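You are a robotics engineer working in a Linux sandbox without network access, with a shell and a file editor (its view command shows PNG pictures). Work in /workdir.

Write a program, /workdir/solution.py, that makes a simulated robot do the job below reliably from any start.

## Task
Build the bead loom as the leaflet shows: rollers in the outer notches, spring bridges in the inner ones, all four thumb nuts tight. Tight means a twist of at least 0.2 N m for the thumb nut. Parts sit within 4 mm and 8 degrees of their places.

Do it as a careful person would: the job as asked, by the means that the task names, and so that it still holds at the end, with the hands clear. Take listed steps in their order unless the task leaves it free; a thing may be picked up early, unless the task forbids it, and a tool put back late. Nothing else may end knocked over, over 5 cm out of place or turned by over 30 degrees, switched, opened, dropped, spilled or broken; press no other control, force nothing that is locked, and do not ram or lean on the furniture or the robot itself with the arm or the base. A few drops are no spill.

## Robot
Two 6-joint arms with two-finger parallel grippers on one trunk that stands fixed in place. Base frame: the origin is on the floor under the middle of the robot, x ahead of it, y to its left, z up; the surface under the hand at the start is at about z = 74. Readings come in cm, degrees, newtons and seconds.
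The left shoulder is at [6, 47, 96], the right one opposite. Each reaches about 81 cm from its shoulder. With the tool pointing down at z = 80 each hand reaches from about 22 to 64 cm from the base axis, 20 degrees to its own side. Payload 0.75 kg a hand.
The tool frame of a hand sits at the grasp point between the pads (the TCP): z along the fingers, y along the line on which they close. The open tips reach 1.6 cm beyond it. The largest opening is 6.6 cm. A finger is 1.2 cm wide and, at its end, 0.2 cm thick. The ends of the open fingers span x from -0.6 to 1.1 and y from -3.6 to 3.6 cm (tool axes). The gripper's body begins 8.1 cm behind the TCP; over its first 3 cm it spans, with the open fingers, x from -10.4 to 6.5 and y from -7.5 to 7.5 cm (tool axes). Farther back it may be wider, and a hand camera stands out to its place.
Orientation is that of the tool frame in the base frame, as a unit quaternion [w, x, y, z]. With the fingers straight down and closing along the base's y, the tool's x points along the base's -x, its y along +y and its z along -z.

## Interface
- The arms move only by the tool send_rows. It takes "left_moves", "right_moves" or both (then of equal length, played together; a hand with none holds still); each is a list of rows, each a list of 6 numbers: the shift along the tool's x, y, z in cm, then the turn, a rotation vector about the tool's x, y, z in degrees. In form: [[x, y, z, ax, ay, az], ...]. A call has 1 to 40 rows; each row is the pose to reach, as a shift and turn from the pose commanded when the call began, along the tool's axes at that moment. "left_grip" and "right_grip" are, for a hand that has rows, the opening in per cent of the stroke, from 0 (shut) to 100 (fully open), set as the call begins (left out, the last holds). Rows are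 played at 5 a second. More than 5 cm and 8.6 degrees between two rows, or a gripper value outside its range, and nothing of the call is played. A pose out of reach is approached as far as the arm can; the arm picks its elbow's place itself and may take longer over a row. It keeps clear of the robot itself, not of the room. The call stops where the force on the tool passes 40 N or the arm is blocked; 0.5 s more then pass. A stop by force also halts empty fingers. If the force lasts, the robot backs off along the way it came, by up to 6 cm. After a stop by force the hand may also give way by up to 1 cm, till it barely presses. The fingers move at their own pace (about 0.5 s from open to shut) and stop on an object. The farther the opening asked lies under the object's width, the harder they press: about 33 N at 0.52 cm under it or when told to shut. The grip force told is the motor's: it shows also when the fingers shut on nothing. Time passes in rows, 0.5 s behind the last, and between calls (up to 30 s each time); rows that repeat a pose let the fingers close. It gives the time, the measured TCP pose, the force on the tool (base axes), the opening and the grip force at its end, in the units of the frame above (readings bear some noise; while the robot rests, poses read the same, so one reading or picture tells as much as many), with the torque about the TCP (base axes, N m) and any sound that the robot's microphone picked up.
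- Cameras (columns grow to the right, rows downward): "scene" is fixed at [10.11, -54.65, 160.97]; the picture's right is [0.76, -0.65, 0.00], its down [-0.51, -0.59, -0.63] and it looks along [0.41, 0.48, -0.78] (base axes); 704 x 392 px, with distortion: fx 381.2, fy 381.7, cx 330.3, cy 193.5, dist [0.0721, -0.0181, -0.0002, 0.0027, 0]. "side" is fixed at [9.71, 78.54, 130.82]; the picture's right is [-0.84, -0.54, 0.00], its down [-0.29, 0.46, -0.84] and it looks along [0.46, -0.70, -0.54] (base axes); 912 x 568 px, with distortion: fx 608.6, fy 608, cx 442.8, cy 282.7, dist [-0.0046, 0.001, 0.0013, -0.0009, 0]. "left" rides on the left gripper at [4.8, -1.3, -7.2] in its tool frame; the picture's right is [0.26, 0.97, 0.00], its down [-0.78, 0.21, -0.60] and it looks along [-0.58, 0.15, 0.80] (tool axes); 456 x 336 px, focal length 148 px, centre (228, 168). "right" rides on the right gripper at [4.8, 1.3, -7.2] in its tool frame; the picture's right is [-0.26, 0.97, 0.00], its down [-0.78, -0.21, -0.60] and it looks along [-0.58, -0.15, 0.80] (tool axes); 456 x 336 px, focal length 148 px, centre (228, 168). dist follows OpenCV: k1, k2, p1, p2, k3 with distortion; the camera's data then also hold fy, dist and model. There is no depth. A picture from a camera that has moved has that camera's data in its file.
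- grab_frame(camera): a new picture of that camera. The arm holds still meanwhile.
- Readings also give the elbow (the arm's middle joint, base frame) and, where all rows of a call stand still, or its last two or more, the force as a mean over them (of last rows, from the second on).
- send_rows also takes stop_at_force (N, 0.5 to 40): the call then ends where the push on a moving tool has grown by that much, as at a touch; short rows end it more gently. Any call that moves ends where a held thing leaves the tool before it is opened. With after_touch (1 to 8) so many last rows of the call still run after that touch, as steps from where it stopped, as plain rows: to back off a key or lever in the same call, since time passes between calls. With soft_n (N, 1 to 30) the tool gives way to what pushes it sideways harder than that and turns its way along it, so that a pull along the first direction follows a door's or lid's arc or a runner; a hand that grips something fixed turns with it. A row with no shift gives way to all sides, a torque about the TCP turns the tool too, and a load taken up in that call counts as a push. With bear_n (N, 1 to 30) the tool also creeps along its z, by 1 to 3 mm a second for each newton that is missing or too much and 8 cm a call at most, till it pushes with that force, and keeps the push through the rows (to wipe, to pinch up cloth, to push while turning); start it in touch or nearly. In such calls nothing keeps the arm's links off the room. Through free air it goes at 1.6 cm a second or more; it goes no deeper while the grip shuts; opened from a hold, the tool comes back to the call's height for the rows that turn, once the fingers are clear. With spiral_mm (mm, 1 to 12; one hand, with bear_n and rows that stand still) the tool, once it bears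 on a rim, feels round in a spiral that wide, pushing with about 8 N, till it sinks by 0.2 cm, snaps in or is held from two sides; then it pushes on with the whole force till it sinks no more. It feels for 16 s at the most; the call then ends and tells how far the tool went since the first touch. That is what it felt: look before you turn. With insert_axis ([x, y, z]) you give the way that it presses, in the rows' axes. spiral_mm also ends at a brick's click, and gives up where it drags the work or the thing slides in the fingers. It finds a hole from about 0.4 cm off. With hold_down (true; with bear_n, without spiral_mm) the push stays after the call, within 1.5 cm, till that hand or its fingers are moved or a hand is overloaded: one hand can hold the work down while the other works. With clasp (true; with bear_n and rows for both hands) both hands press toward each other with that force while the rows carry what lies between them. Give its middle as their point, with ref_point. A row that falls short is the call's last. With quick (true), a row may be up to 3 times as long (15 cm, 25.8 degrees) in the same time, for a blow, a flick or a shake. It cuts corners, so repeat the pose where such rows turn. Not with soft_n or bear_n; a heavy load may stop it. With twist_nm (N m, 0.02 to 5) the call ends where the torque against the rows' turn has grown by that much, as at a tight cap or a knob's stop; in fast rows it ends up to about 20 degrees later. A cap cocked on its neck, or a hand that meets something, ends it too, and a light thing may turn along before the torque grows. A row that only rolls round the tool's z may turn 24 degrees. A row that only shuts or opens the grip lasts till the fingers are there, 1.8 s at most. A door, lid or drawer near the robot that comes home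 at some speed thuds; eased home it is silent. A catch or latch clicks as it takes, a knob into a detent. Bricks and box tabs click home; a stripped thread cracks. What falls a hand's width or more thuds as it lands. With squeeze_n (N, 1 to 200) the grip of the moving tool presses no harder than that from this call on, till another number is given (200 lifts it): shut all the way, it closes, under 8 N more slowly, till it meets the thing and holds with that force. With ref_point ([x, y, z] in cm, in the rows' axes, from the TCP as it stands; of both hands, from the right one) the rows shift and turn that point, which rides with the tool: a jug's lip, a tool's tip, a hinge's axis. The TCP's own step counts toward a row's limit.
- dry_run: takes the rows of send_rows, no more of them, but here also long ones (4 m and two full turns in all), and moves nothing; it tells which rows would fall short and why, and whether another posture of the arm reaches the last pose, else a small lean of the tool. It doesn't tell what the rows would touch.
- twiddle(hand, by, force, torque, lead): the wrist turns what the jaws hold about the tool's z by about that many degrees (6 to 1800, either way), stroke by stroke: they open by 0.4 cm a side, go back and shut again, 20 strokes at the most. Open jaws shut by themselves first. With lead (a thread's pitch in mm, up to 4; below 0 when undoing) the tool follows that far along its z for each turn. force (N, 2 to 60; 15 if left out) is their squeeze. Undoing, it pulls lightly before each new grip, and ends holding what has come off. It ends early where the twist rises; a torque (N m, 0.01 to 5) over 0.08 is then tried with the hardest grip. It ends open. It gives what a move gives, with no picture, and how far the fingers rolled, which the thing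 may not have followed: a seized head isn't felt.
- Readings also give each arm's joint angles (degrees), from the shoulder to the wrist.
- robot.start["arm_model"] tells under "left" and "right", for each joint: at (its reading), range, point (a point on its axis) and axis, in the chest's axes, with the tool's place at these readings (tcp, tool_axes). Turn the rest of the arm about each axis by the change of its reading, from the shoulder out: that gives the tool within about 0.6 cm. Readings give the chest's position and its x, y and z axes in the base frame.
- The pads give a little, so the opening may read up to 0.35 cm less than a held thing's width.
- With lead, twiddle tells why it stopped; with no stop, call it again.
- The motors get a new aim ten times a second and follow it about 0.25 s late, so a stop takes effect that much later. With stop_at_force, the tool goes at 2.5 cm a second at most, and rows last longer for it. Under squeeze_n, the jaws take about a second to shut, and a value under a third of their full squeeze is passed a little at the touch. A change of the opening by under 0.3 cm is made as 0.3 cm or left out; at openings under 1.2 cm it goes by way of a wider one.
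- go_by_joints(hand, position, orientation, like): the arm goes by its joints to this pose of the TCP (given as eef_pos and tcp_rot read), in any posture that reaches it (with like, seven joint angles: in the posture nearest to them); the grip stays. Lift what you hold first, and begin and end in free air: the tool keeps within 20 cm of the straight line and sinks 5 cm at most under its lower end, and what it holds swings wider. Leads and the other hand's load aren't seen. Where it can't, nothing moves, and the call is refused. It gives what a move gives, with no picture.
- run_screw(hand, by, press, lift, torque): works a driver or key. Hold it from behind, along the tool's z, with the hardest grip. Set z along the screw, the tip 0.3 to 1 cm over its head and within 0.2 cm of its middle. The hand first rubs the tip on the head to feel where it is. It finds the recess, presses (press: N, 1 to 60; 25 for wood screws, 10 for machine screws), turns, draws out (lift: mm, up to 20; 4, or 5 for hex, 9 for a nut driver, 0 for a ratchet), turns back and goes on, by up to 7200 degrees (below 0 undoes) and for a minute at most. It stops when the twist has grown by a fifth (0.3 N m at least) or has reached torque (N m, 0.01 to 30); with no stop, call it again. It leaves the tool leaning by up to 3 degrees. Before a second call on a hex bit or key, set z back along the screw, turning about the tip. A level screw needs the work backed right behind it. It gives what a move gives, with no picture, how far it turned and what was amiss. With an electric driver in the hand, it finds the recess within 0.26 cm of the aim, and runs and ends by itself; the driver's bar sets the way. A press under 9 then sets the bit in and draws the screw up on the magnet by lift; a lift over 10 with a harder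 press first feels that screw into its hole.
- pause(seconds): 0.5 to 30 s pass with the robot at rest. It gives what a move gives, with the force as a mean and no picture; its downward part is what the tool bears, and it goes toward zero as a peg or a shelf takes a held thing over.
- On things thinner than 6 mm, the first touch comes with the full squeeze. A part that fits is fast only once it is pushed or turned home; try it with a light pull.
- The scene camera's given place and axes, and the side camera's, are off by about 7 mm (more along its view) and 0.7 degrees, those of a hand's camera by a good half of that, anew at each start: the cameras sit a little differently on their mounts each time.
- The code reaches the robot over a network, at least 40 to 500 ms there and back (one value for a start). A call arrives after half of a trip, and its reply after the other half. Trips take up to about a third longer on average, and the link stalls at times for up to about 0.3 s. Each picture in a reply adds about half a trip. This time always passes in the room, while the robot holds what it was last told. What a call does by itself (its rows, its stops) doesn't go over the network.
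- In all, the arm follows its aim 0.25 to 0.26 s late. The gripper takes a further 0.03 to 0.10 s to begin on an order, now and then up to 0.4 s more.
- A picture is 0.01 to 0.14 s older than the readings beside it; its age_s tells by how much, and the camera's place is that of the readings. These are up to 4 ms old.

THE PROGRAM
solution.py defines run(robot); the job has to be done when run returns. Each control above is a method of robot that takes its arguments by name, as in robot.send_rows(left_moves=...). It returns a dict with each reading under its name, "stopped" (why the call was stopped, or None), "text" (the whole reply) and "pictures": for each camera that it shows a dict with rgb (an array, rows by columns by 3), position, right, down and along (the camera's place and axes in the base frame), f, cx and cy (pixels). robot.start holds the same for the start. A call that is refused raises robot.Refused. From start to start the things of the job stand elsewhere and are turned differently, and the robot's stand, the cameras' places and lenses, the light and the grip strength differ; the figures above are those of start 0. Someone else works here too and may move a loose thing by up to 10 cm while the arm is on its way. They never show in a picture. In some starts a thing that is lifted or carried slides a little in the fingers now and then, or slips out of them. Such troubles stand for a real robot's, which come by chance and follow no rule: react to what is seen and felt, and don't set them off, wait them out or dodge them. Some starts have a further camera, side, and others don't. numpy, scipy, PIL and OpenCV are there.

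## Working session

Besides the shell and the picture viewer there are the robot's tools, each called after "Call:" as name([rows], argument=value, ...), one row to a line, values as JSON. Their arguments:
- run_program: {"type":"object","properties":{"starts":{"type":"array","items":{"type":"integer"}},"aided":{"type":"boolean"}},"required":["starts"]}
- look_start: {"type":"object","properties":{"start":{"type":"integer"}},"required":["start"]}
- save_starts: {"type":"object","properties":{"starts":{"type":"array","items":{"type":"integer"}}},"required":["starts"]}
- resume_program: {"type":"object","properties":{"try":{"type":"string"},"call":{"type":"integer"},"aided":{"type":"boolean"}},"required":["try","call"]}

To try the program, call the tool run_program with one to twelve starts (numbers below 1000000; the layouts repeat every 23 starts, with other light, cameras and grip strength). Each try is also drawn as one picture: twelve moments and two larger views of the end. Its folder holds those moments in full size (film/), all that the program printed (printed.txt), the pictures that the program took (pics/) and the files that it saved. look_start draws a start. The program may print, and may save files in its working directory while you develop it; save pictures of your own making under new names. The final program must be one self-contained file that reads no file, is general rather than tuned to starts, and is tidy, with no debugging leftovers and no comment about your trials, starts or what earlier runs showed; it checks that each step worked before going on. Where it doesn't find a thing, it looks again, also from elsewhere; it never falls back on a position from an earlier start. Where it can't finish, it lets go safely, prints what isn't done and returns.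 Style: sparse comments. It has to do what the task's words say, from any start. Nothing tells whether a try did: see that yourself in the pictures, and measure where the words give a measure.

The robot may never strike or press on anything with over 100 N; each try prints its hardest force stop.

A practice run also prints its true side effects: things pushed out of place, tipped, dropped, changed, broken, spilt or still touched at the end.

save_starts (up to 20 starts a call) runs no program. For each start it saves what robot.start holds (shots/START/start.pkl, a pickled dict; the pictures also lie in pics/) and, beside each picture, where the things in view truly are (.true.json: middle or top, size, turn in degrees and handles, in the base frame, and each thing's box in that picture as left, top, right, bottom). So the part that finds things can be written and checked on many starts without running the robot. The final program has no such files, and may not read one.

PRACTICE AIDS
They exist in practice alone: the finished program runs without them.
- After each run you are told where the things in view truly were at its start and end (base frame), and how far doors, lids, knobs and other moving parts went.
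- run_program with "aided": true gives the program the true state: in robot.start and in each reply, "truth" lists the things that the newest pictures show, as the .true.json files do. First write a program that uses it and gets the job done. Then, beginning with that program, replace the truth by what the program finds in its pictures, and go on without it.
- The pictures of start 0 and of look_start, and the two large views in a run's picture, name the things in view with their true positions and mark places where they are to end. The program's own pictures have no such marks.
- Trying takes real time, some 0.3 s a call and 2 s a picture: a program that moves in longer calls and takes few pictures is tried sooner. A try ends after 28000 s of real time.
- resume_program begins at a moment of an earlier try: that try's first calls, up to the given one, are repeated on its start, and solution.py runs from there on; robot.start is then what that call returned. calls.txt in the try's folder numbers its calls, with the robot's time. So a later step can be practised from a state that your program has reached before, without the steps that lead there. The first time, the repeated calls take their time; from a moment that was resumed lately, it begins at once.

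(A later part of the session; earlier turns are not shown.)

Call:
run_program(starts=[230,233,236,237,238,240,241,243,250,251,252,261], aided=true)

```text
start 230: the program ran to its end; ended at 2171 s after 1268 calls; force stops 0; side effects: none; picture: runs/044_start230/film.png
truly, at the start (base frame, cm): loom base middle [48.8, -2.3, 78.4], turned -98.0 degrees; warp roller middle [42.8, 45.1, 75.1], turned 106.0 degrees; spring bridge middle [51.5, 30.5, 76.3], turned 89.0 degrees; loom cheek middle [65.4, 29.9, 77.5], turned -178.0 degrees; clamp bar middle [58.2, 23.2, 75.3], turned -85.0 degrees; loom cheek middle [77.5, 36.8, 76.7], turned 108.0 degrees; clamp bar middle [54.7, 22.9, 75.3], turned 104.0 degrees; warp roller middle [41.5, -42.4, 75.6], turned -37.0 degrees; spring bridge middle [47.7, -26.1, 76.3], turned -159.0 degrees; loom cheek middle [64.0, -22.8, 77.5], turned -33.0 degrees; clamp bar middle [53.6, -24.1, 75.3], turned 66.0 degrees; loom cheek middle [63.1, -38.9, 77.5], turned -86.0 degrees; clamp bar middle [56.3, -37.7, 75.3], turned -38.0 degrees; thumb nut middle [42.4, 19.2, 75.3], turned 95.0 degrees; thumb nut middle [61.5, 34.6, 75.5], turned 115.0 degrees; thumb nut middle [40.6, -23.2, 74.8], turned -178.0 degrees
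truly, at the end (base frame, cm): loom base middle [37.9, 1.6, 78.4], turned -101.0 degrees; warp roller middle [40.3, 13.2, 80.0], turned 79.0 degrees; spring bridge middle [39.5, 9.5, 81.1], turned 79.0 degrees; loom cheek middle [35.1, 12.3, 78.2], turned 79.0 degrees; clamp bar middle [44.5, 10.5, 81.0], turned -101.0 degrees; loom cheek middle [44.5, 10.5, 78.2], turned 79.0 degrees; clamp bar middle [35.1, 12.3, 81.0], turned 79.0 degrees; warp roller middle [35.7, -10.0, 80.0], turned -101.0 degrees; spring bridge middle [36.5, -6.4, 81.1], turned 79.0 degrees; loom cheek middle [40.8, -9.1, 78.2], turned 79.0 degrees; clamp bar middle [31.4, -7.3, 81.0], turned 79.0 degrees; loom cheek middle [31.4, -7.3, 78.2], turned -101.0 degrees; clamp bar middle [40.7, -9.1, 81.0], turned 79.0 degrees; thumb nut middle [44.5, 10.6, 82.3], turned -160.0 degrees; thumb nut middle [35.1, 12.4, 82.3], turned 36.0 degrees; thumb nut middle [31.3, -7.3, 82.3], turned -138.0 degrees
Again: the hand did not get there: stopped in row 17 (left hand): the held thing left the tool; the commanded pose is now the measured one
The loom is built and all four nuts are tight.
seated ccccrrbbbbbbnnnn cpu 102 ['236280']

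start 233: the program ran to its end; ended at 2284 s after 1371 calls; force stops 0; side effects: none; picture: runs/044_start233/film.png
truly, at the start (base frame, cm): loom base middle [42.5, -9.6, 78.4], turned 177.0 degrees; warp roller middle [41.6, 27.3, 75.9], turned 82.0 degrees; spring bridge middle [30.7, 27.3, 74.6], turned -31.0 degrees; loom cheek middle [53.0, 18.4, 77.5], turned -88.0 degrees; clamp bar middle [47.3, 18.2, 75.3], turned -88.0 degrees; loom cheek middle [64.7, 30.5, 76.7], turned 161.0 degrees; clamp bar middle [41.8, 18.0, 75.3], turned -88.0 degrees; warp roller middle [32.5, -46.4, 75.9], turned 67.0 degrees; spring bridge middle [30.6, -39.2, 76.2], turned -89.0 degrees; loom cheek middle [69.1, -43.0, 76.7], turned 51.0 degrees; clamp bar middle [47.7, -41.7, 75.3], turned -32.0 degrees; loom cheek middle [51.9, -30.4, 77.5], turned -65.0 degrees; clamp bar middle [30.3, -32.7, 75.2], turned 9.0 degrees; thumb nut middle [32.0, 10.9, 74.7], turned -175.0 degrees; thumb nut middle [50.7, 30.9, 75.5], turned 81.0 degrees; thumb nut middle [43.9, -23.9, 74.7], turned -141.0 degrees
truly, at the end (base frame, cm): loom base middle [30.1, -4.5, 78.4], turned -101.0 degrees; warp roller middle [32.5, 7.1, 80.0], turned 79.0 degrees; spring bridge middle [31.8, 3.5, 81.1], turned -101.0 degrees; loom cheek middle [27.4, 6.3, 78.2], turned -101.0 degrees; clamp bar middle [27.4, 6.3, 81.0], turned -101.0 degrees; loom cheek middle [36.8, 4.5, 78.2], turned 79.0 degrees; clamp bar middle [36.8, 4.4, 81.0], turned -101.0 degrees; warp roller middle [27.9, -16.1, 80.0], turned 78.0 degrees; spring bridge middle [28.5, -12.4, 81.1], turned -101.0 degrees; loom cheek middle [32.9, -15.2, 78.2], turned 79.0 degrees; clamp bar middle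 [23.4, -13.3, 81.0], turned 78.0 degrees; loom cheek middle [23.4, -13.3, 78.2], turned 79.0 degrees; clamp bar middle [32.9, -15.2, 81.0], turned -100.0 degrees; thumb nut middle [36.8, 4.4, 82.3], turned 177.0 degrees; thumb nut middle [27.4, 6.3, 82.3], turned -1.0 degrees; thumb nut middle [32.9, -15.2, 82.3], turned -64.0 degrees
Again: the hand did not get there: stopped in row 22 (right hand): the held thing left the tool; the commanded pose is now the measured one
Again: the nut has shifted in the fingers
The loom is built and all four nuts are tight.
seated ccccrrbbbbbbnnnn cpu 122 ['242736']

start 236: the program ran to its end; ended at 1735 s after 1043 calls; force stops 0; side effects: none; picture: runs/044_start236/film.png
truly, at the start (base frame, cm): loom base middle [47.1, -5.9, 78.4], turned -11.0 degrees; warp roller middle [31.1, 37.6, 75.1], turned 157.0 degrees; spring bridge middle [49.5, 25.0, 76.3], turned -90.0 degrees; loom cheek middle [62.0, 17.3, 77.5], turned -90.0 degrees; clamp bar middle [56.3, 17.3, 75.3], turned -90.0 degrees; loom cheek middle [69.2, 29.2, 74.9], turned 86.0 degrees; clamp bar middle [52.4, 30.1, 75.3], turned -175.0 degrees; warp roller middle [41.9, -45.5, 75.7], turned 79.0 degrees; spring bridge middle [55.7, -41.5, 76.3], turned 175.0 degrees; loom cheek middle [63.8, -31.1, 77.5], turned -91.0 degrees; clamp bar middle [58.1, -31.0, 75.3], turned -91.0 degrees; loom cheek middle [63.6, -41.5, 77.5], turned -91.0 degrees; clamp bar middle [52.6, -30.9, 75.3], turned -91.0 degrees; thumb nut middle [33.0, 9.8, 74.7], turned 170.0 degrees; thumb nut middle [51.7, 20.5, 75.5], turned 158.0 degrees; thumb nut middle [49.6, -24.7, 74.8], turned 41.0 degrees
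truly, at the end (base frame, cm): loom base middle [36.6, -2.0, 78.4], turned 74.0 degrees; warp roller middle [39.8, 9.4, 80.0], turned 75.0 degrees; spring bridge middle [38.7, 5.8, 81.1], turned -106.0 degrees; loom cheek middle [34.6, 8.9, 78.2], turned -106.0 degrees; clamp bar middle [43.9, 6.3, 81.0], turned -106.0 degrees; loom cheek middle [43.9, 6.3, 78.2], turned 74.0 degrees; clamp bar middle [34.7, 8.9, 81.0], turned 75.0 degrees; warp roller middle [33.4, -13.4, 80.0], turned 74.0 degrees; spring bridge middle [34.4, -9.8, 81.1], turned 74.0 degrees; loom cheek middle [38.5, -12.9, 78.2], turned 74.0 degrees; clamp bar middle [38.5, -12.9, 81.0], turned -106.0 degrees; loom cheek middle [29.3, -10.3, 78.2], turned -105.0 degrees; clamp bar middle [29.3, -10.4, 81.0], turned -106.0 degrees; thumb nut middle [43.9, 6.3, 82.3], turned 88.0 degrees; thumb nut middle [34.6, 8.9, 82.3], turned 105.0 degrees; thumb nut middle [29.3, -10.3, 82.3], turned 1.0 degrees
The loom is built and all four nuts are tight.
seated ccccrrbbbbbbnnnn cpu 92 ['238908']

start 237: the program ran to its end; ended at 1834 s after 1113 calls; force stops 0; side effects: none; picture: runs/044_start237/film.png
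truly, at the start (base frame, cm): loom base middle [53.7, -6.9, 78.4], turned 177.0 degrees; warp roller middle [53.9, 23.8, 75.9], turned 141.0 degrees; spring bridge middle [40.4, 15.8, 75.5], turned -179.0 degrees; loom cheek middle [62.0, 12.3, 77.5], turned -90.0 degrees; clamp bar middle [56.3, 12.3, 75.3], turned -90.0 degrees; loom cheek middle [76.1, 23.2, 76.7], turned 112.0 degrees; clamp bar middle [50.8, 12.3, 75.3], turned -90.0 degrees; warp roller middle [46.7, -48.2, 75.9], turned -86.0 degrees; spring bridge middle [54.1, -42.5, 76.3], turned 69.0 degrees; loom cheek middle [63.8, -32.3, 77.5], turned -116.0 degrees; clamp bar middle [56.3, -35.3, 75.3], turned -90.0 degrees; loom cheek middle [68.8, -49.3, 75.3], turned 52.0 degrees; clamp bar middle [50.8, -35.3, 75.3], turned -90.0 degrees; thumb nut middle [56.6, 4.6, 74.7], turned 117.0 degrees; thumb nut middle [45.0, 14.9, 75.5], turned 90.0 degrees; thumb nut middle [40.5, -29.0, 74.7], turned -7.0 degrees
truly, at the end (base frame, cm): loom base middle [36.4, -4.5, 78.4], turned 101.0 degrees; warp roller middle [34.3, 7.1, 80.0], turned 101.0 degrees; spring bridge middle [35.0, 3.5, 81.1], turned -79.0 degrees; loom cheek middle [29.8, 4.4, 78.2], turned -79.0 degrees; clamp bar middle [39.2, 6.2, 81.0], turned -79.0 degrees; loom cheek middle [39.2, 6.2, 78.2], turned -79.0 degrees; clamp bar middle [29.8, 4.4, 81.0], turned -82.0 degrees; warp roller middle [38.8, -16.0, 80.0], turned -79.0 degrees; spring bridge middle [37.9, -12.4, 81.1], turned 101.0 degrees; loom cheek middle [33.6, -15.2, 78.2], turned -79.0 degrees; clamp bar middle [42.9, -13.4, 81.0], turned -79.0 degrees; loom cheek middle [43.0, -13.4, 78.2], turned 101.0 degrees; clamp bar middle [33.6, -15.2, 81.0], turned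 -79.0 degrees; thumb nut middle [39.2, 6.2, 82.3], turned 106.0 degrees; thumb nut middle [29.8, 4.4, 82.3], turned 57.0 degrees; thumb nut middle [43.0, -13.4, 82.3], turned 48.0 degrees
Again: no loose bar is in sight
The loom is built and all four nuts are tight.
seated ccccrrbbbbbbnnnn cpu 105 ['236240']

start 238: the program ran to its end; ended at 2244 s after 1208 calls; force stops 0; side effects: none; picture: runs/044_start238/film.png
truly, at the start (base frame, cm): loom base middle [47.9, 7.5, 78.4], turned 8.0 degrees; warp roller middle [44.5, 41.0, 75.9], turned -83.0 degrees; spring bridge middle [45.1, 36.1, 76.3], turned -83.0 degrees; loom cheek middle [65.6, 39.9, 76.7], turned -90.0 degrees; clamp bar middle [55.1, 37.0, 75.3], turned -42.0 degrees; loom cheek middle [71.8, 39.1, 76.7], turned -111.0 degrees; clamp bar middle [47.4, 28.6, 75.3], turned -83.0 degrees; warp roller middle [50.5, -32.5, 75.9], turned -94.0 degrees; spring bridge middle [50.8, -27.5, 76.3], turned -94.0 degrees; loom cheek middle [63.7, -20.6, 77.5], turned -94.0 degrees; clamp bar middle [58.1, -20.2, 75.3], turned -94.0 degrees; loom cheek middle [70.4, -33.1, 74.9], turned -105.0 degrees; clamp bar middle [52.6, -19.9, 75.3], turned -94.0 degrees; thumb nut middle [45.8, 19.7, 74.7], turned 93.0 degrees; thumb nut middle [40.8, 29.8, 75.5], turned -101.0 degrees; thumb nut middle [48.6, -16.3, 75.5], turned 26.0 degrees
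truly, at the end (base frame, cm): loom base middle [35.7, 1.9, 78.4], turned 76.0 degrees; warp roller middle [38.3, 13.4, 80.0], turned -103.0 degrees; spring bridge middle [37.5, 9.8, 81.1], turned -103.0 degrees; loom cheek middle [33.4, 12.7, 78.2], turned 76.0 degrees; clamp bar middle [33.4, 12.8, 81.0], turned -103.0 degrees; loom cheek middle [42.7, 10.5, 78.2], turned 77.0 degrees; clamp bar middle [42.6, 10.5, 81.0], turned -104.0 degrees; warp roller middle [33.1, -9.6, 80.0], turned -104.0 degrees; spring bridge middle [33.7, -6.0, 81.1], turned -104.0 degrees; loom cheek middle [28.7, -6.7, 78.2], turned 76.0 degrees; clamp bar middle [37.9, -8.9, 81.0], turned -101.0 degrees; loom cheek middle [38.0, -8.9, 78.2], turned -104.0 degrees; clamp bar middle [28.7, -6.7, 81.0], turned -103.0 degrees; thumb nut middle [42.7, 10.5, 82.3], turned 70.0 degrees; thumb nut middle [33.4, 12.8, 82.3], turned -146.0 degrees; thumb nut middle [38.0, -8.9, 82.3], turned 16.0 degrees
The loom is built and all four nuts are tight.
seated ccccrrbbbbbbnnnn cpu 95 ['236308']

start 240: the program ran to its end; ended at 1756 s after 1086 calls; force stops 0; side effects: none; picture: runs/044_start240/film.png
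truly, at the start (base frame, cm): loom base middle [42.8, 5.6, 78.4], turned -93.0 degrees; warp roller middle [45.2, 41.8, 75.9], turned 61.0 degrees; spring bridge middle [39.5, 35.0, 76.3], turned -90.0 degrees; loom cheek middle [53.9, 28.7, 77.5], turned -123.0 degrees; clamp bar middle [46.3, 27.3, 75.3], turned -90.0 degrees; loom cheek middle [59.4, 41.2, 74.9], turned -76.0 degrees; clamp bar middle [37.9, 30.6, 75.3], turned -35.0 degrees; warp roller middle [41.6, -33.4, 75.9], turned -89.0 degrees; spring bridge middle [39.4, -26.4, 76.3], turned -88.0 degrees; loom cheek middle [54.0, -23.8, 77.5], turned -86.0 degrees; clamp bar middle [48.1, -20.6, 75.3], turned -89.0 degrees; loom cheek middle [56.3, -34.3, 77.5], turned 49.0 degrees; clamp bar middle [38.2, -19.0, 75.3], turned -163.0 degrees; thumb nut middle [33.2, 25.2, 75.5], turned -2.0 degrees; thumb nut middle [30.4, 31.8, 74.8], turned -36.0 degrees; thumb nut middle [30.4, -17.8, 74.7], turned 180.0 degrees
truly, at the end (base frame, cm): loom base middle [35.7, 3.1, 78.4], turned -96.0 degrees; warp roller middle [36.7, 14.9, 80.0], turned 85.0 degrees; spring bridge middle [36.4, 11.2, 81.1], turned -95.0 degrees; loom cheek middle [31.9, 13.5, 78.2], turned 84.0 degrees; clamp bar middle [41.4, 12.7, 81.0], turned -94.0 degrees; loom cheek middle [41.4, 12.7, 78.2], turned 84.0 degrees; clamp bar middle [31.9, 13.5, 81.0], turned -96.0 degrees; warp roller middle [34.6, -8.7, 80.0], turned -96.0 degrees; spring bridge middle [34.8, -4.9, 81.1], turned -96.0 degrees; loom cheek middle [39.5, -7.3, 78.2], turned -96.0 degrees; clamp bar middle [39.5, -7.2, 81.0], turned -96.0 degrees; loom cheek middle [29.9, -6.3, 78.2], turned 84.0 degrees; thumb nut middle [31.9, 13.5, 82.3], turned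 -31.0 degrees; thumb nut middle [41.4, 12.6, 82.3], turned -103.0 degrees; thumb nut middle [29.9, -6.4, 82.3], turned -179.0 degrees; thumb nut middle [39.5, -7.3, 82.3], turned 80.0 degrees
The loom is built and all four nuts are tight.
seated ccccrrbbbbbbnnnn cpu 100 ['239324']

start 241: the program ran to its end; ended at 2592 s after 1414 calls; force stops 0; side effects: none; picture: runs/044_start241/film.png
truly, at the start (base frame, cm): loom base middle [53.2, 10.1, 78.4], turned 85.0 degrees; warp roller middle [29.0, 50.8, 75.1], turned -15.0 degrees; spring bridge middle [44.5, 40.0, 76.3], turned -90.0 degrees; loom cheek middle [57.0, 32.3, 77.5], turned -90.0 degrees; clamp bar middle [55.1, 40.9, 75.3], turned -60.0 degrees; loom cheek middle [74.2, 44.1, 76.7], turned -137.0 degrees; clamp bar middle [45.8, 32.3, 75.3], turned -90.0 degrees; warp roller middle [43.5, -27.5, 75.9], turned -87.0 degrees; spring bridge middle [43.3, -22.5, 76.3], turned -87.0 degrees; loom cheek middle [57.2, -16.4, 77.5], turned -173.0 degrees; clamp bar middle [53.3, -23.2, 75.3], turned -85.0 degrees; loom cheek middle [69.5, -27.6, 76.7], turned -105.0 degrees; clamp bar middle [54.2, -10.7, 75.3], turned 117.0 degrees; thumb nut middle [28.8, 22.3, 74.7], turned 161.0 degrees; thumb nut middle [42.8, 45.0, 75.6], turned -45.0 degrees; thumb nut middle [36.0, -32.0, 74.8], turned -147.0 degrees
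truly, at the end (base frame, cm): loom base middle [32.4, 7.3, 78.4], turned 86.0 degrees; warp roller middle [33.2, 19.1, 80.0], turned -94.0 degrees; spring bridge middle [32.9, 15.4, 81.1], turned -94.0 degrees; loom cheek middle [28.2, 17.6, 78.2], turned -94.0 degrees; clamp bar middle [28.2, 17.6, 81.0], turned -96.0 degrees; loom cheek middle [37.8, 17.0, 78.2], turned -94.0 degrees; clamp bar middle [37.8, 17.0, 81.0], turned -95.0 degrees; warp roller middle [31.8, -4.5, 80.0], turned -94.0 degrees; spring bridge middle [31.7, -0.8, 81.1], turned -94.0 degrees; loom cheek middle [26.9, -2.3, 78.2], turned -93.0 degrees; clamp bar middle [26.9, -2.3, 81.0], turned -94.0 degrees; loom cheek middle [36.6, -3.0, 78.2], turned -94.0 degrees; clamp bar middle [36.6, -3.0, 81.0], turned -94.0 degrees; thumb nut middle [28.2, 17.6, 82.3], turned 27.0 degrees; thumb nut middle [37.8, 17.0, 82.3], turned -80.0 degrees; thumb nut middle [36.5, -3.0, 82.3], turned 168.0 degrees
Again: the nut is jammed between the rails
Again: the nut is jammed between the rails
Again: the nut is jammed between the rails
Again: the fingers did not close on the nut
Again: the hand did not get there: stopped in row 2 (left hand): the held thing left the tool; the commanded pose is now the measured one
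Again: the nut has slipped out
The loom is built and all four nuts are tight.
seated ccccrrbbbbbbnnnn cpu 162 ['245980']

start 243: the program ran to its end; ended at 2263 s after 1126 calls; force stops 0; side effects: none; picture: runs/044_start243/film.png
truly, at the start (base frame, cm): loom base middle [43.0, -4.4, 78.4], turned 5.0 degrees; warp roller middle [44.5, 30.0, 75.9], turned -90.0 degrees; spring bridge middle [44.5, 25.0, 76.3], turned -90.0 degrees; loom cheek middle [58.9, 19.1, 77.5], turned -35.0 degrees; clamp bar middle [45.0, 19.6, 75.3], turned -84.0 degrees; loom cheek middle [64.9, 28.7, 76.7], turned -123.0 degrees; clamp bar middle [35.8, 25.3, 74.9], turned -93.0 degrees; warp roller middle [44.2, -57.2, 75.1], turned -58.0 degrees; spring bridge middle [44.5, -37.2, 76.3], turned -94.0 degrees; loom cheek middle [65.0, -44.4, 76.7], turned -172.0 degrees; clamp bar middle [37.5, -30.8, 75.3], turned -118.0 degrees; loom cheek middle [58.8, -32.9, 77.5], turned -171.0 degrees; clamp bar middle [54.2, -24.5, 75.1], turned -167.0 degrees; thumb nut middle [44.6, 10.8, 75.3], turned -2.0 degrees; thumb nut middle [52.1, 19.7, 75.5], turned -72.0 degrees; thumb nut middle [42.8, -23.4, 75.0], turned 31.0 degrees
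truly, at the end (base frame, cm): loom base middle [32.8, -2.7, 78.4], turned 86.0 degrees; warp roller middle [33.7, 9.1, 80.0], turned -94.0 degrees; spring bridge middle [33.4, 5.4, 81.1], turned -94.0 degrees; loom cheek middle [28.7, 7.6, 78.2], turned -94.0 degrees; clamp bar middle [28.7, 7.6, 81.0], turned -93.0 degrees; loom cheek middle [38.3, 7.0, 78.2], turned 86.0 degrees; clamp bar middle [38.3, 7.0, 81.0], turned -94.0 degrees; warp roller middle [32.1, -14.4, 80.0], turned -94.0 degrees; spring bridge middle [32.1, -10.8, 81.1], turned -94.0 degrees; loom cheek middle [36.9, -12.9, 78.2], turned -94.0 degrees; clamp bar middle [27.3, -12.3, 81.0], turned -95.0 degrees; loom cheek middle [27.3, -12.3, 78.2], turned 86.0 degrees; clamp bar middle [36.9, -13.0, 81.0], turned -96.0 degrees; thumb nut middle [36.9, -13.0, 82.3], turned 57.0 degrees; thumb nut middle [28.7, 7.7, 82.3], turned -168.0 degrees; thumb nut middle [27.3, -12.3, 82.3], turned 180.0 degrees
The loom is built and all four nuts are tight.
seated ccccrrbbbbbbnnnn cpu 136 ['236376']

start 250: the program ran to its end; ended at 1949 s after 1175 calls; force stops 0; side effects: none; picture: runs/044_start250/film.png
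truly, at the start (base frame, cm): loom base middle [42.6, 0.3, 78.4], turned 177.0 degrees; warp roller middle [38.3, 52.7, 75.1], turned -116.0 degrees; spring bridge middle [39.5, 35.0, 76.3], turned -90.0 degrees; loom cheek middle [52.8, 28.9, 77.5], turned -41.0 degrees; clamp bar middle [42.6, 29.7, 75.3], turned -121.0 degrees; loom cheek middle [53.5, 38.3, 77.5], turned -136.0 degrees; clamp bar middle [30.8, 26.4, 74.9], turned -88.0 degrees; warp roller middle [46.1, -34.5, 75.9], turned 109.0 degrees; spring bridge middle [39.5, -28.0, 76.3], turned -90.0 degrees; loom cheek middle [52.3, -22.8, 77.5], turned 79.0 degrees; clamp bar middle [42.2, -14.2, 74.9], turned 177.0 degrees; loom cheek middle [63.2, -32.3, 76.7], turned -46.0 degrees; clamp bar middle [33.5, -34.4, 75.3], turned 86.0 degrees; thumb nut middle [37.4, 22.5, 75.5], turned 152.0 degrees; thumb nut middle [35.7, 28.7, 75.5], turned -150.0 degrees; thumb nut middle [33.4, -13.8, 75.3], turned -5.0 degrees
truly, at the end (base frame, cm): loom base middle [34.8, 3.4, 78.4], turned 86.0 degrees; warp roller middle [35.8, 15.1, 80.0], turned 86.0 degrees; spring bridge middle [35.5, 11.4, 81.1], turned -94.0 degrees; loom cheek middle [30.7, 13.6, 78.2], turned -94.0 degrees; clamp bar middle [30.6, 13.6, 81.0], turned 86.0 degrees; loom cheek middle [40.2, 13.0, 78.2], turned 86.0 degrees; clamp bar middle [40.3, 12.9, 81.0], turned -95.0 degrees; warp roller middle [34.0, -8.5, 80.0], turned 86.0 degrees; spring bridge middle [34.1, -4.8, 81.1], turned -94.0 degrees; loom cheek middle [29.3, -6.3, 78.2], turned 86.0 degrees; clamp bar middle [29.3, -6.3, 81.0], turned 86.0 degrees; loom cheek middle [38.9, -6.9, 78.2], turned 86.0 degrees; clamp bar middle [38.8, -7.0, 81.0], turned 85.0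 degrees; thumb nut middle [40.2, 13.0, 82.3], turned 62.0 degrees; thumb nut middle [30.7, 13.7, 82.3], turned 158.0 degrees; thumb nut middle [38.9, -6.9, 82.3], turned -33.0 degrees
Again: the hand did not get there: stopped in row 5 (right hand): the held thing left the tool; the commanded pose is now the measured one
Again: the cheek has slipped out
Again: the roller is no longer where it was
Again: the hand did not get there: stopped in row 2 (left hand): the held thing left the tool; the commanded pose is now the measured one
Again: the roller has slipped out
The loom is built and all four nuts are tight.
seated ccccrrbbbbbbnnnn cpu 150 ['240964']

start 251: the program ran to its end; ended at 1738 s after 1050 calls; force stops 0; side effects: none; picture: runs/044_start251/film.png
truly, at the start (base frame, cm): loom base middle [43.8, -5.9, 78.4], turned 62.0 degrees; warp roller middle [34.0, 28.8, 75.9], turned 87.0 degrees; spring bridge middle [40.6, 25.2, 76.3], turned -88.0 degrees; loom cheek middle [53.3, 17.9, 77.5], turned -88.0 degrees; clamp bar middle [47.6, 17.7, 75.3], turned -88.0 degrees; loom cheek middle [52.9, 32.1, 77.5], turned -54.0 degrees; clamp bar middle [40.4, 20.4, 75.3], turned -11.0 degrees; warp roller middle [39.5, -43.0, 75.9], turned -90.0 degrees; spring bridge middle [39.5, -38.0, 76.3], turned -90.0 degrees; loom cheek middle [52.0, -30.3, 77.5], turned -90.0 degrees; clamp bar middle [46.3, -30.3, 75.3], turned -90.0 degrees; loom cheek middle [61.6, -43.1, 76.7], turned -133.0 degrees; clamp bar middle [40.8, -30.3, 75.3], turned -90.0 degrees; thumb nut middle [32.4, 15.5, 75.2], turned 150.0 degrees; thumb nut middle [43.6, 30.1, 75.5], turned 122.0 degrees; thumb nut middle [34.6, -25.7, 75.5], turned -141.0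 degrees
truly, at the end (base frame, cm): loom base middle [34.6, -2.2, 78.4], turned 85.0 degrees; warp roller middle [35.9, 9.5, 80.0], turned 85.0 degrees; spring bridge middle [35.4, 5.9, 81.1], turned -96.0 degrees; loom cheek middle [40.4, 7.3, 78.2], turned -96.0 degrees; clamp bar middle [40.3, 7.3, 81.0], turned -96.0 degrees; loom cheek middle [30.8, 8.2, 78.2], turned -95.0 degrees; clamp bar middle [30.8, 8.2, 81.0], turned -94.0 degrees; warp roller middle [33.6, -14.0, 80.0], turned -96.0 degrees; spring bridge middle [33.7, -10.3, 81.1], turned -96.0 degrees; loom cheek middle [38.5, -12.6, 78.2], turned -96.0 degrees; clamp bar middle [28.9, -11.7, 81.0], turned -95.0 degrees; loom cheek middle [28.9, -11.7, 78.2], turned -96.0 degrees; clamp bar middle [38.4, -12.6, 81.0], turned -96.0 degrees; thumb nut middle [40.4, 7.3, 82.3], turned 70.0 degrees; thumb nut middle [30.8, 8.2, 82.3], turned 44.0 degrees; thumb nut middle [28.9, -11.7, 82.3], turned -156.0 degrees
Again: the fingers did not close on the bar
The loom is built and all four nuts are tight.
seated ccccrrbbbbbbnnnn cpu 98 ['235572']

start 252: the program ran to its end; ended at 1821 s after 1053 calls; force stops 0; side effects: none; picture: runs/044_start252/film.png
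truly, at the start (base frame, cm): loom base middle [43.9, -4.2, 78.4], turned -9.0 degrees; warp roller middle [44.5, 25.0, 75.9], turned -90.0 degrees; spring bridge middle [54.6, 30.6, 74.6], turned -81.0 degrees; loom cheek middle [66.6, 24.3, 76.7], turned -157.0 degrees; clamp bar middle [51.3, 12.3, 75.3], turned -90.0 degrees; loom cheek middle [57.0, 22.7, 77.5], turned -90.0 degrees; clamp bar middle [46.6, 13.9, 75.3], turned -97.0 degrees; warp roller middle [39.8, -52.2, 75.6], turned 16.0 degrees; spring bridge middle [40.1, -36.1, 76.3], turned -179.0 degrees; loom cheek middle [57.0, -35.3, 77.5], turned -90.0 degrees; clamp bar middle [51.6, -37.6, 75.3], turned -72.0 degrees; loom cheek middle [58.5, -46.4, 77.5], turned 53.0 degrees; clamp bar middle [45.8, -35.3, 75.3], turned -90.0 degrees; thumb nut middle [29.7, 9.7, 74.7], turned -71.0 degrees; thumb nut middle [41.9, 13.5, 75.5], turned -155.0 degrees; thumb nut middle [35.9, -30.9, 75.0], turned 101.0 degrees
truly, at the end (base frame, cm): loom base middle [31.7, -7.9, 78.4], turned -80.0 degrees; warp roller middle [29.9, 3.8, 80.0], turned -80.0 degrees; spring bridge middle [30.4, 0.1, 81.1], turned 100.0 degrees; loom cheek middle [34.7, 2.7, 78.2], turned -80.0 degrees; clamp bar middle [34.7, 2.7, 81.0], turned -80.0 degrees; loom cheek middle [25.2, 1.1, 78.2], turned -80.0 degrees; clamp bar middle [25.3, 1.1, 81.0], turned -80.0 degrees; warp roller middle [33.7, -19.6, 80.0], turned 99.0 degrees; spring bridge middle [33.0, -15.9, 81.1], turned 100.0 degrees; loom cheek middle [38.1, -17.0, 78.2], turned -80.0 degrees; clamp bar middle [38.1, -17.0, 81.0], turned 99.0 degrees; loom cheek middle [28.6, -18.6, 78.2], turned 100.0 degrees; clamp bar middle [28.5, -18.6, 81.0], turned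 -80.0 degrees; thumb nut middle [25.3, 1.1, 82.3], turned -94.0 degrees; thumb nut middle [34.7, 2.7, 82.3], turned 178.0 degrees; thumb nut middle [38.1, -17.0, 82.3], turned 170.0 degrees
The loom is built and all four nuts are tight.
seated ccccrrbbbbbbnnnn cpu 92 ['236532']

start 261: the program ran to its end; ended at 1701 s after 1030 calls; force stops 0; side effects: none; picture: runs/044_start261/film.png
truly, at the start (base frame, cm): loom base middle [47.9, 7.5, 78.4], turned 8.0 degrees; warp roller middle [44.5, 41.0, 75.9], turned -83.0 degrees; spring bridge middle [45.1, 36.1, 76.3], turned -83.0 degrees; loom cheek middle [65.7, 39.8, 76.7], turned -90.0 degrees; clamp bar middle [55.1, 37.0, 75.3], turned -42.0 degrees; loom cheek middle [71.8, 39.0, 76.7], turned -111.0 degrees; clamp bar middle [47.4, 28.6, 75.3], turned -83.0 degrees; warp roller middle [50.4, -32.5, 75.9], turned -94.0 degrees; spring bridge middle [50.8, -27.5, 76.3], turned -94.0 degrees; loom cheek middle [63.7, -20.6, 77.5], turned -94.0 degrees; clamp bar middle [58.0, -20.2, 75.3], turned -94.0 degrees; loom cheek middle [70.4, -33.1, 74.9], turned -105.0 degrees; clamp bar middle [52.6, -19.9, 75.3], turned -94.0 degrees; thumb nut middle [45.8, 19.6, 74.7], turned 93.0 degrees; thumb nut middle [40.8, 29.8, 75.5], turned -101.0 degrees; thumb nut middle [48.6, -16.3, 75.5], turned 26.0 degrees
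truly, at the end (base frame, cm): loom base middle [37.0, 3.0, 78.4], turned 77.0 degrees; warp roller middle [39.5, 14.5, 80.0], turned -102.0 degrees; spring bridge middle [38.7, 10.9, 81.1], turned -103.0 degrees; loom cheek middle [34.5, 13.7, 78.2], turned -102.0 degrees; clamp bar middle [34.5, 13.7, 81.0], turned -102.0 degrees; loom cheek middle [43.9, 11.7, 78.2], turned 77.0 degrees; clamp bar middle [43.9, 11.6, 81.0], turned -103.0 degrees; warp roller middle [34.6, -8.6, 80.0], turned -103.0 degrees; spring bridge middle [35.1, -4.9, 81.1], turned -103.0 degrees; loom cheek middle [30.1, -5.7, 78.2], turned 77.0 degrees; clamp bar middle [39.5, -7.8, 81.0], turned -102.0 degrees; loom cheek middle [39.5, -7.8, 78.2], turned -103.0 degrees; clamp bar middle [30.1, -5.7, 81.0], turned -104.0 degrees; thumb nut middle [43.8, 11.7, 82.3], turned 28.0 degrees; thumb nut middle [34.5, 13.8, 82.3], turned -138.0 degrees; thumb nut middle [39.5, -7.8, 82.3], turned 36.0 degrees
The loom is built and all four nuts are tight.
seated ccccrrbbbbbbnnnn cpu 91 ['236268']
```

```bash
cd /workdir && for s in 230 233 236 237 238 240 241 243 250 251 252 261; do echo == $s; grep -h "TROUBLE\|UNSEATED\|ADOPTED\|SHOVE" runs/044_start$s/dev.txt | cut -c1-150; python3 - <<E
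import re
for l in open('runs/044_start$s/dev.txt'):
    if ' NUT ' in l:
        m=re.search(r'(True|False) \[(.*?)\] base moved (\[.*?\])',l);t=[float(x) for x in m[2].split(',') if x]
        print('   nut',m[1],len(t),'max',max(t or [0]),'first',t[:4],m[3])
E
done
```

```text
== 230
[56 114s] TROUBLE the hand did not get there: stopped in row 17 (left hand): the held thing left the tool; the commanded pose is now the measured one
   nut True 51 max 0.34 first [0.09, 0.05, 0.01, 0.04] [-0.08 -0.23 -0.82]
   nut True 51 max 0.34 first [0.03, 0.03, 0.01, 0.06] [-1.85 -0.4  -4.76]
   nut True 51 max 0.31 first [0.08, 0.02, 0.04, 0.03] [-0.49  0.6   2.33]
   nut True 51 max 0.28 first [0.02, 0.0, 0.02, 0.03] [-0.66  2.6  -2.09]
== 233
[56 113s] TROUBLE the hand did not get there: stopped in row 22 (right hand): the held thing left the tool; the commanded pose is now the measured one
[696 1190s] TROUBLE the nut has shifted in the fingers
   nut True 51 max 0.33 first [0.07, 0.03, 0.03, 0.02] [-0.98 -0.08 -4.01]
   nut True 51 max 0.33 first [0.07, -0.02, 0.02, 0.03] [-1.37 -0.73 -2.21]
   nut True 66 max 0.31 first [0.05, 0.04, 0.06, 0.03] [-0.2   0.36 -0.06]
   nut True 51 max 0.32 first [0.02, 0.04, 0.03, 0.04] [ 0.31  1.96 -3.36]
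== 236
   nut True 21 max 0.38 first [0.03, -0.0, 0.05, 0.04] [ 0.63  1.75 -3.48]
   nut True 21 max 0.38 first [0.01, 0.05, 0.05, 0.07] [-0.33  0.21  0.94]
   nut True 21 max 0.36 first [0.01, 0.03, 0.03, 0.03] [-1.21 -0.4  -1.28]
   nut True 21 max 0.36 first [0.04, 0.04, 0.06, 0.07] [-0.44 -0.15 -2.61]
== 237
[523 890s] TROUBLE no loose bar is in sight
   nut True 21 max 0.36 first [0.03, 0.05, 0.02, 0.06] [-0.26  1.15 -3.3 ]
   nut True 14 max 0.4 first [0.03, 0.01, 0.04, 0.05] [0.11 0.67 0.61]
   nut True 13 max 0.39 first [0.03, 0.05, 0.0, 0.0] [-0.5  -0.43 -0.24]
   nut True 16 max 0.41 first [0.02, 0.06, 0.04, 0.06] [ 0.32 -0.35  0.47]
== 238
   nut True 51 max 0.29 first [0.05, 0.03, -0.02, 0.01] [-0.6  -0.24 -2.82]
   nut True 21 max 0.35 first [0.0, 0.04, 0.03, 0.04] [-0.64 -0.33 -0.29]
   nut True 51 max 0.31 first [-0.0, 0.03, 0.05, 0.0] [ 0.02  0.34 -0.48]
   nut True 51 max 0.33 first [0.05, 0.05, 0.0, 0.08] [-0.26  0.62  0.68]
== 240
[485 787s] UNSEATED bar [-10.   -4.8] truth (array([ 0.09, -0.17, -0.02]), 0.0, 0)
   nut True 14 max 0.37 first [0.01, 0.01, 0.02, 0.02] [ 0.08 -0.25 -1.09]
   nut True 15 max 0.37 first [0.03, 0.02, 0.01, 0.02] [-1.27 -0.29 -3.18]
   nut True 15 max 0.4 first [0.03, 0.05, 0.04, 0.01] [-0.    0.21  0.28]
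   nut True 20 max 0.42 first [0.05, 0.01, 0.04, 0.06] [-0.    1.47 -2.09]
== 241
[846 1506s] TROUBLE the nut is jammed between the rails
[917 1646s] TROUBLE the nut is jammed between the rails
[988 1783s] TROUBLE the nut is jammed between the rails
[1052 1918s] TROUBLE the fingers did not close on the nut
[1163 2140s] TROUBLE the hand did not get there: stopped in row 2 (left hand): the held thing left the tool; the commanded pose is now the measured on
   nut True 36 max 0.34 first [0.03, 0.01, 0.03, 0.03] [-0.42 -0.41 -1.69]
   nut True 51 max 0.3 first [0.01, 0.05, 0.04, 0.05] [-0.91 -0.37 -1.64]
   nut True 21 max 0.33 first [0.03, 0.01, 0.0, 0.05] [ 0.07  0.17 -0.47]
   nut True 21 max 0.33 first [0.04, 0.03, -0.0, -0.02] [ 0.3   1.34 -1.95]
== 243
[328 710s] UNSEATED roller [-11.9   0. ] truth (array([ 0.1 , -0.09, -0.01]), 0.0, 45)
   nut True 11 max 0.39 first [0.01, 0.05, 0.01, 0.0] [-0.21  0.18 -0.23]
   nut True 16 max 0.45 first [0.05, 0.04, 0.04, 0.08] [-1.46 -0.79 -3.38]
   nut True 9 max 0.41 first [0.03, 0.01, 0.01, 0.03] [0.04 0.12 0.57]
   nut True 21 max 0.35 first [0.08, 0.03, 0.09, 0.01] [-0.01  1.06 -1.45]
== 250
[209 354s] TROUBLE the hand did not get there: stopped in row 5 (right hand): the held thing left the tool; the commanded pose is now the measured one
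[289 494s] TROUBLE the roller is no longer where it was
[343 587s] TROUBLE the hand did not get there: stopped in row 2 (left hand): the held thing left the tool; the commanded pose is now the measured one
   nut True 16 max 0.4 first [-0.01, 0.07, 0.01, -0.0] [ 0.28  1.36 -2.66]
   nut True 11 max 0.39 first [0.06, 0.02, 0.04, 0.02] [0.09 0.07 0.04]
   nut True 11 max 0.38 first [0.07, 0.08, 0.02, -0.01] [-1.15 -0.99 -1.27]
   nut True 16 max 0.43 first [0.03, 0.01, 0.07, 0.04] [-0.43 -0.16 -1.76]
== 251
[455 749s] TROUBLE the fingers did not close on the bar
   nut True 21 max 0.34 first [0.01, 0.02, 0.04, 0.04] [-0.35 -0.11 -1.72]
   nut True 17 max 0.44 first [0.05, 0.02, 0.06, 0.08] [-1.01 -0.27 -1.93]
   nut True 15 max 0.41 first [0.02, 0.04, 0.01, 0.08] [-0.22  0.2   1.13]
   nut True 12 max 0.43 first [0.1, 0.01, 0.01, 0.08] [ 0.    0.93 -0.88]
== 252
   nut True 16 max 0.39 first [0.04, 0.01, 0.03, 0.04] [-0.2   0.55 -0.59]
   nut True 19 max 0.41 first [0.06, 0.07, 0.06, 0.03] [ 0.25  0.28 -0.41]
   nut True 9 max 0.39 first [0.01, 0.06, 0.02, 0.01] [-1.02 -0.47 -2.9 ]
   nut True 16 max 0.44 first [0.07, 0.07, 0.06, -0.01] [-0.02  0.1  -0.04]
== 261
   nut True 19 max 0.37 first [0.02, 0.02, 0.01, 0.01] [-0.29 -0.15 -1.07]
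   nut True 9 max 0.38 first [0.02, 0.03, 0.01, 0.02] [-0.8  -0.34 -0.62]
   nut True 21 max 0.38 first [0.06, 0.05, 0.08, 0.04] [ 0.1   0.28 -0.42]
   nut True 21 max 0.39 first [0.06, 0.01, 0.05, 0.09] [ 0.31  1.53 -2.43]
```

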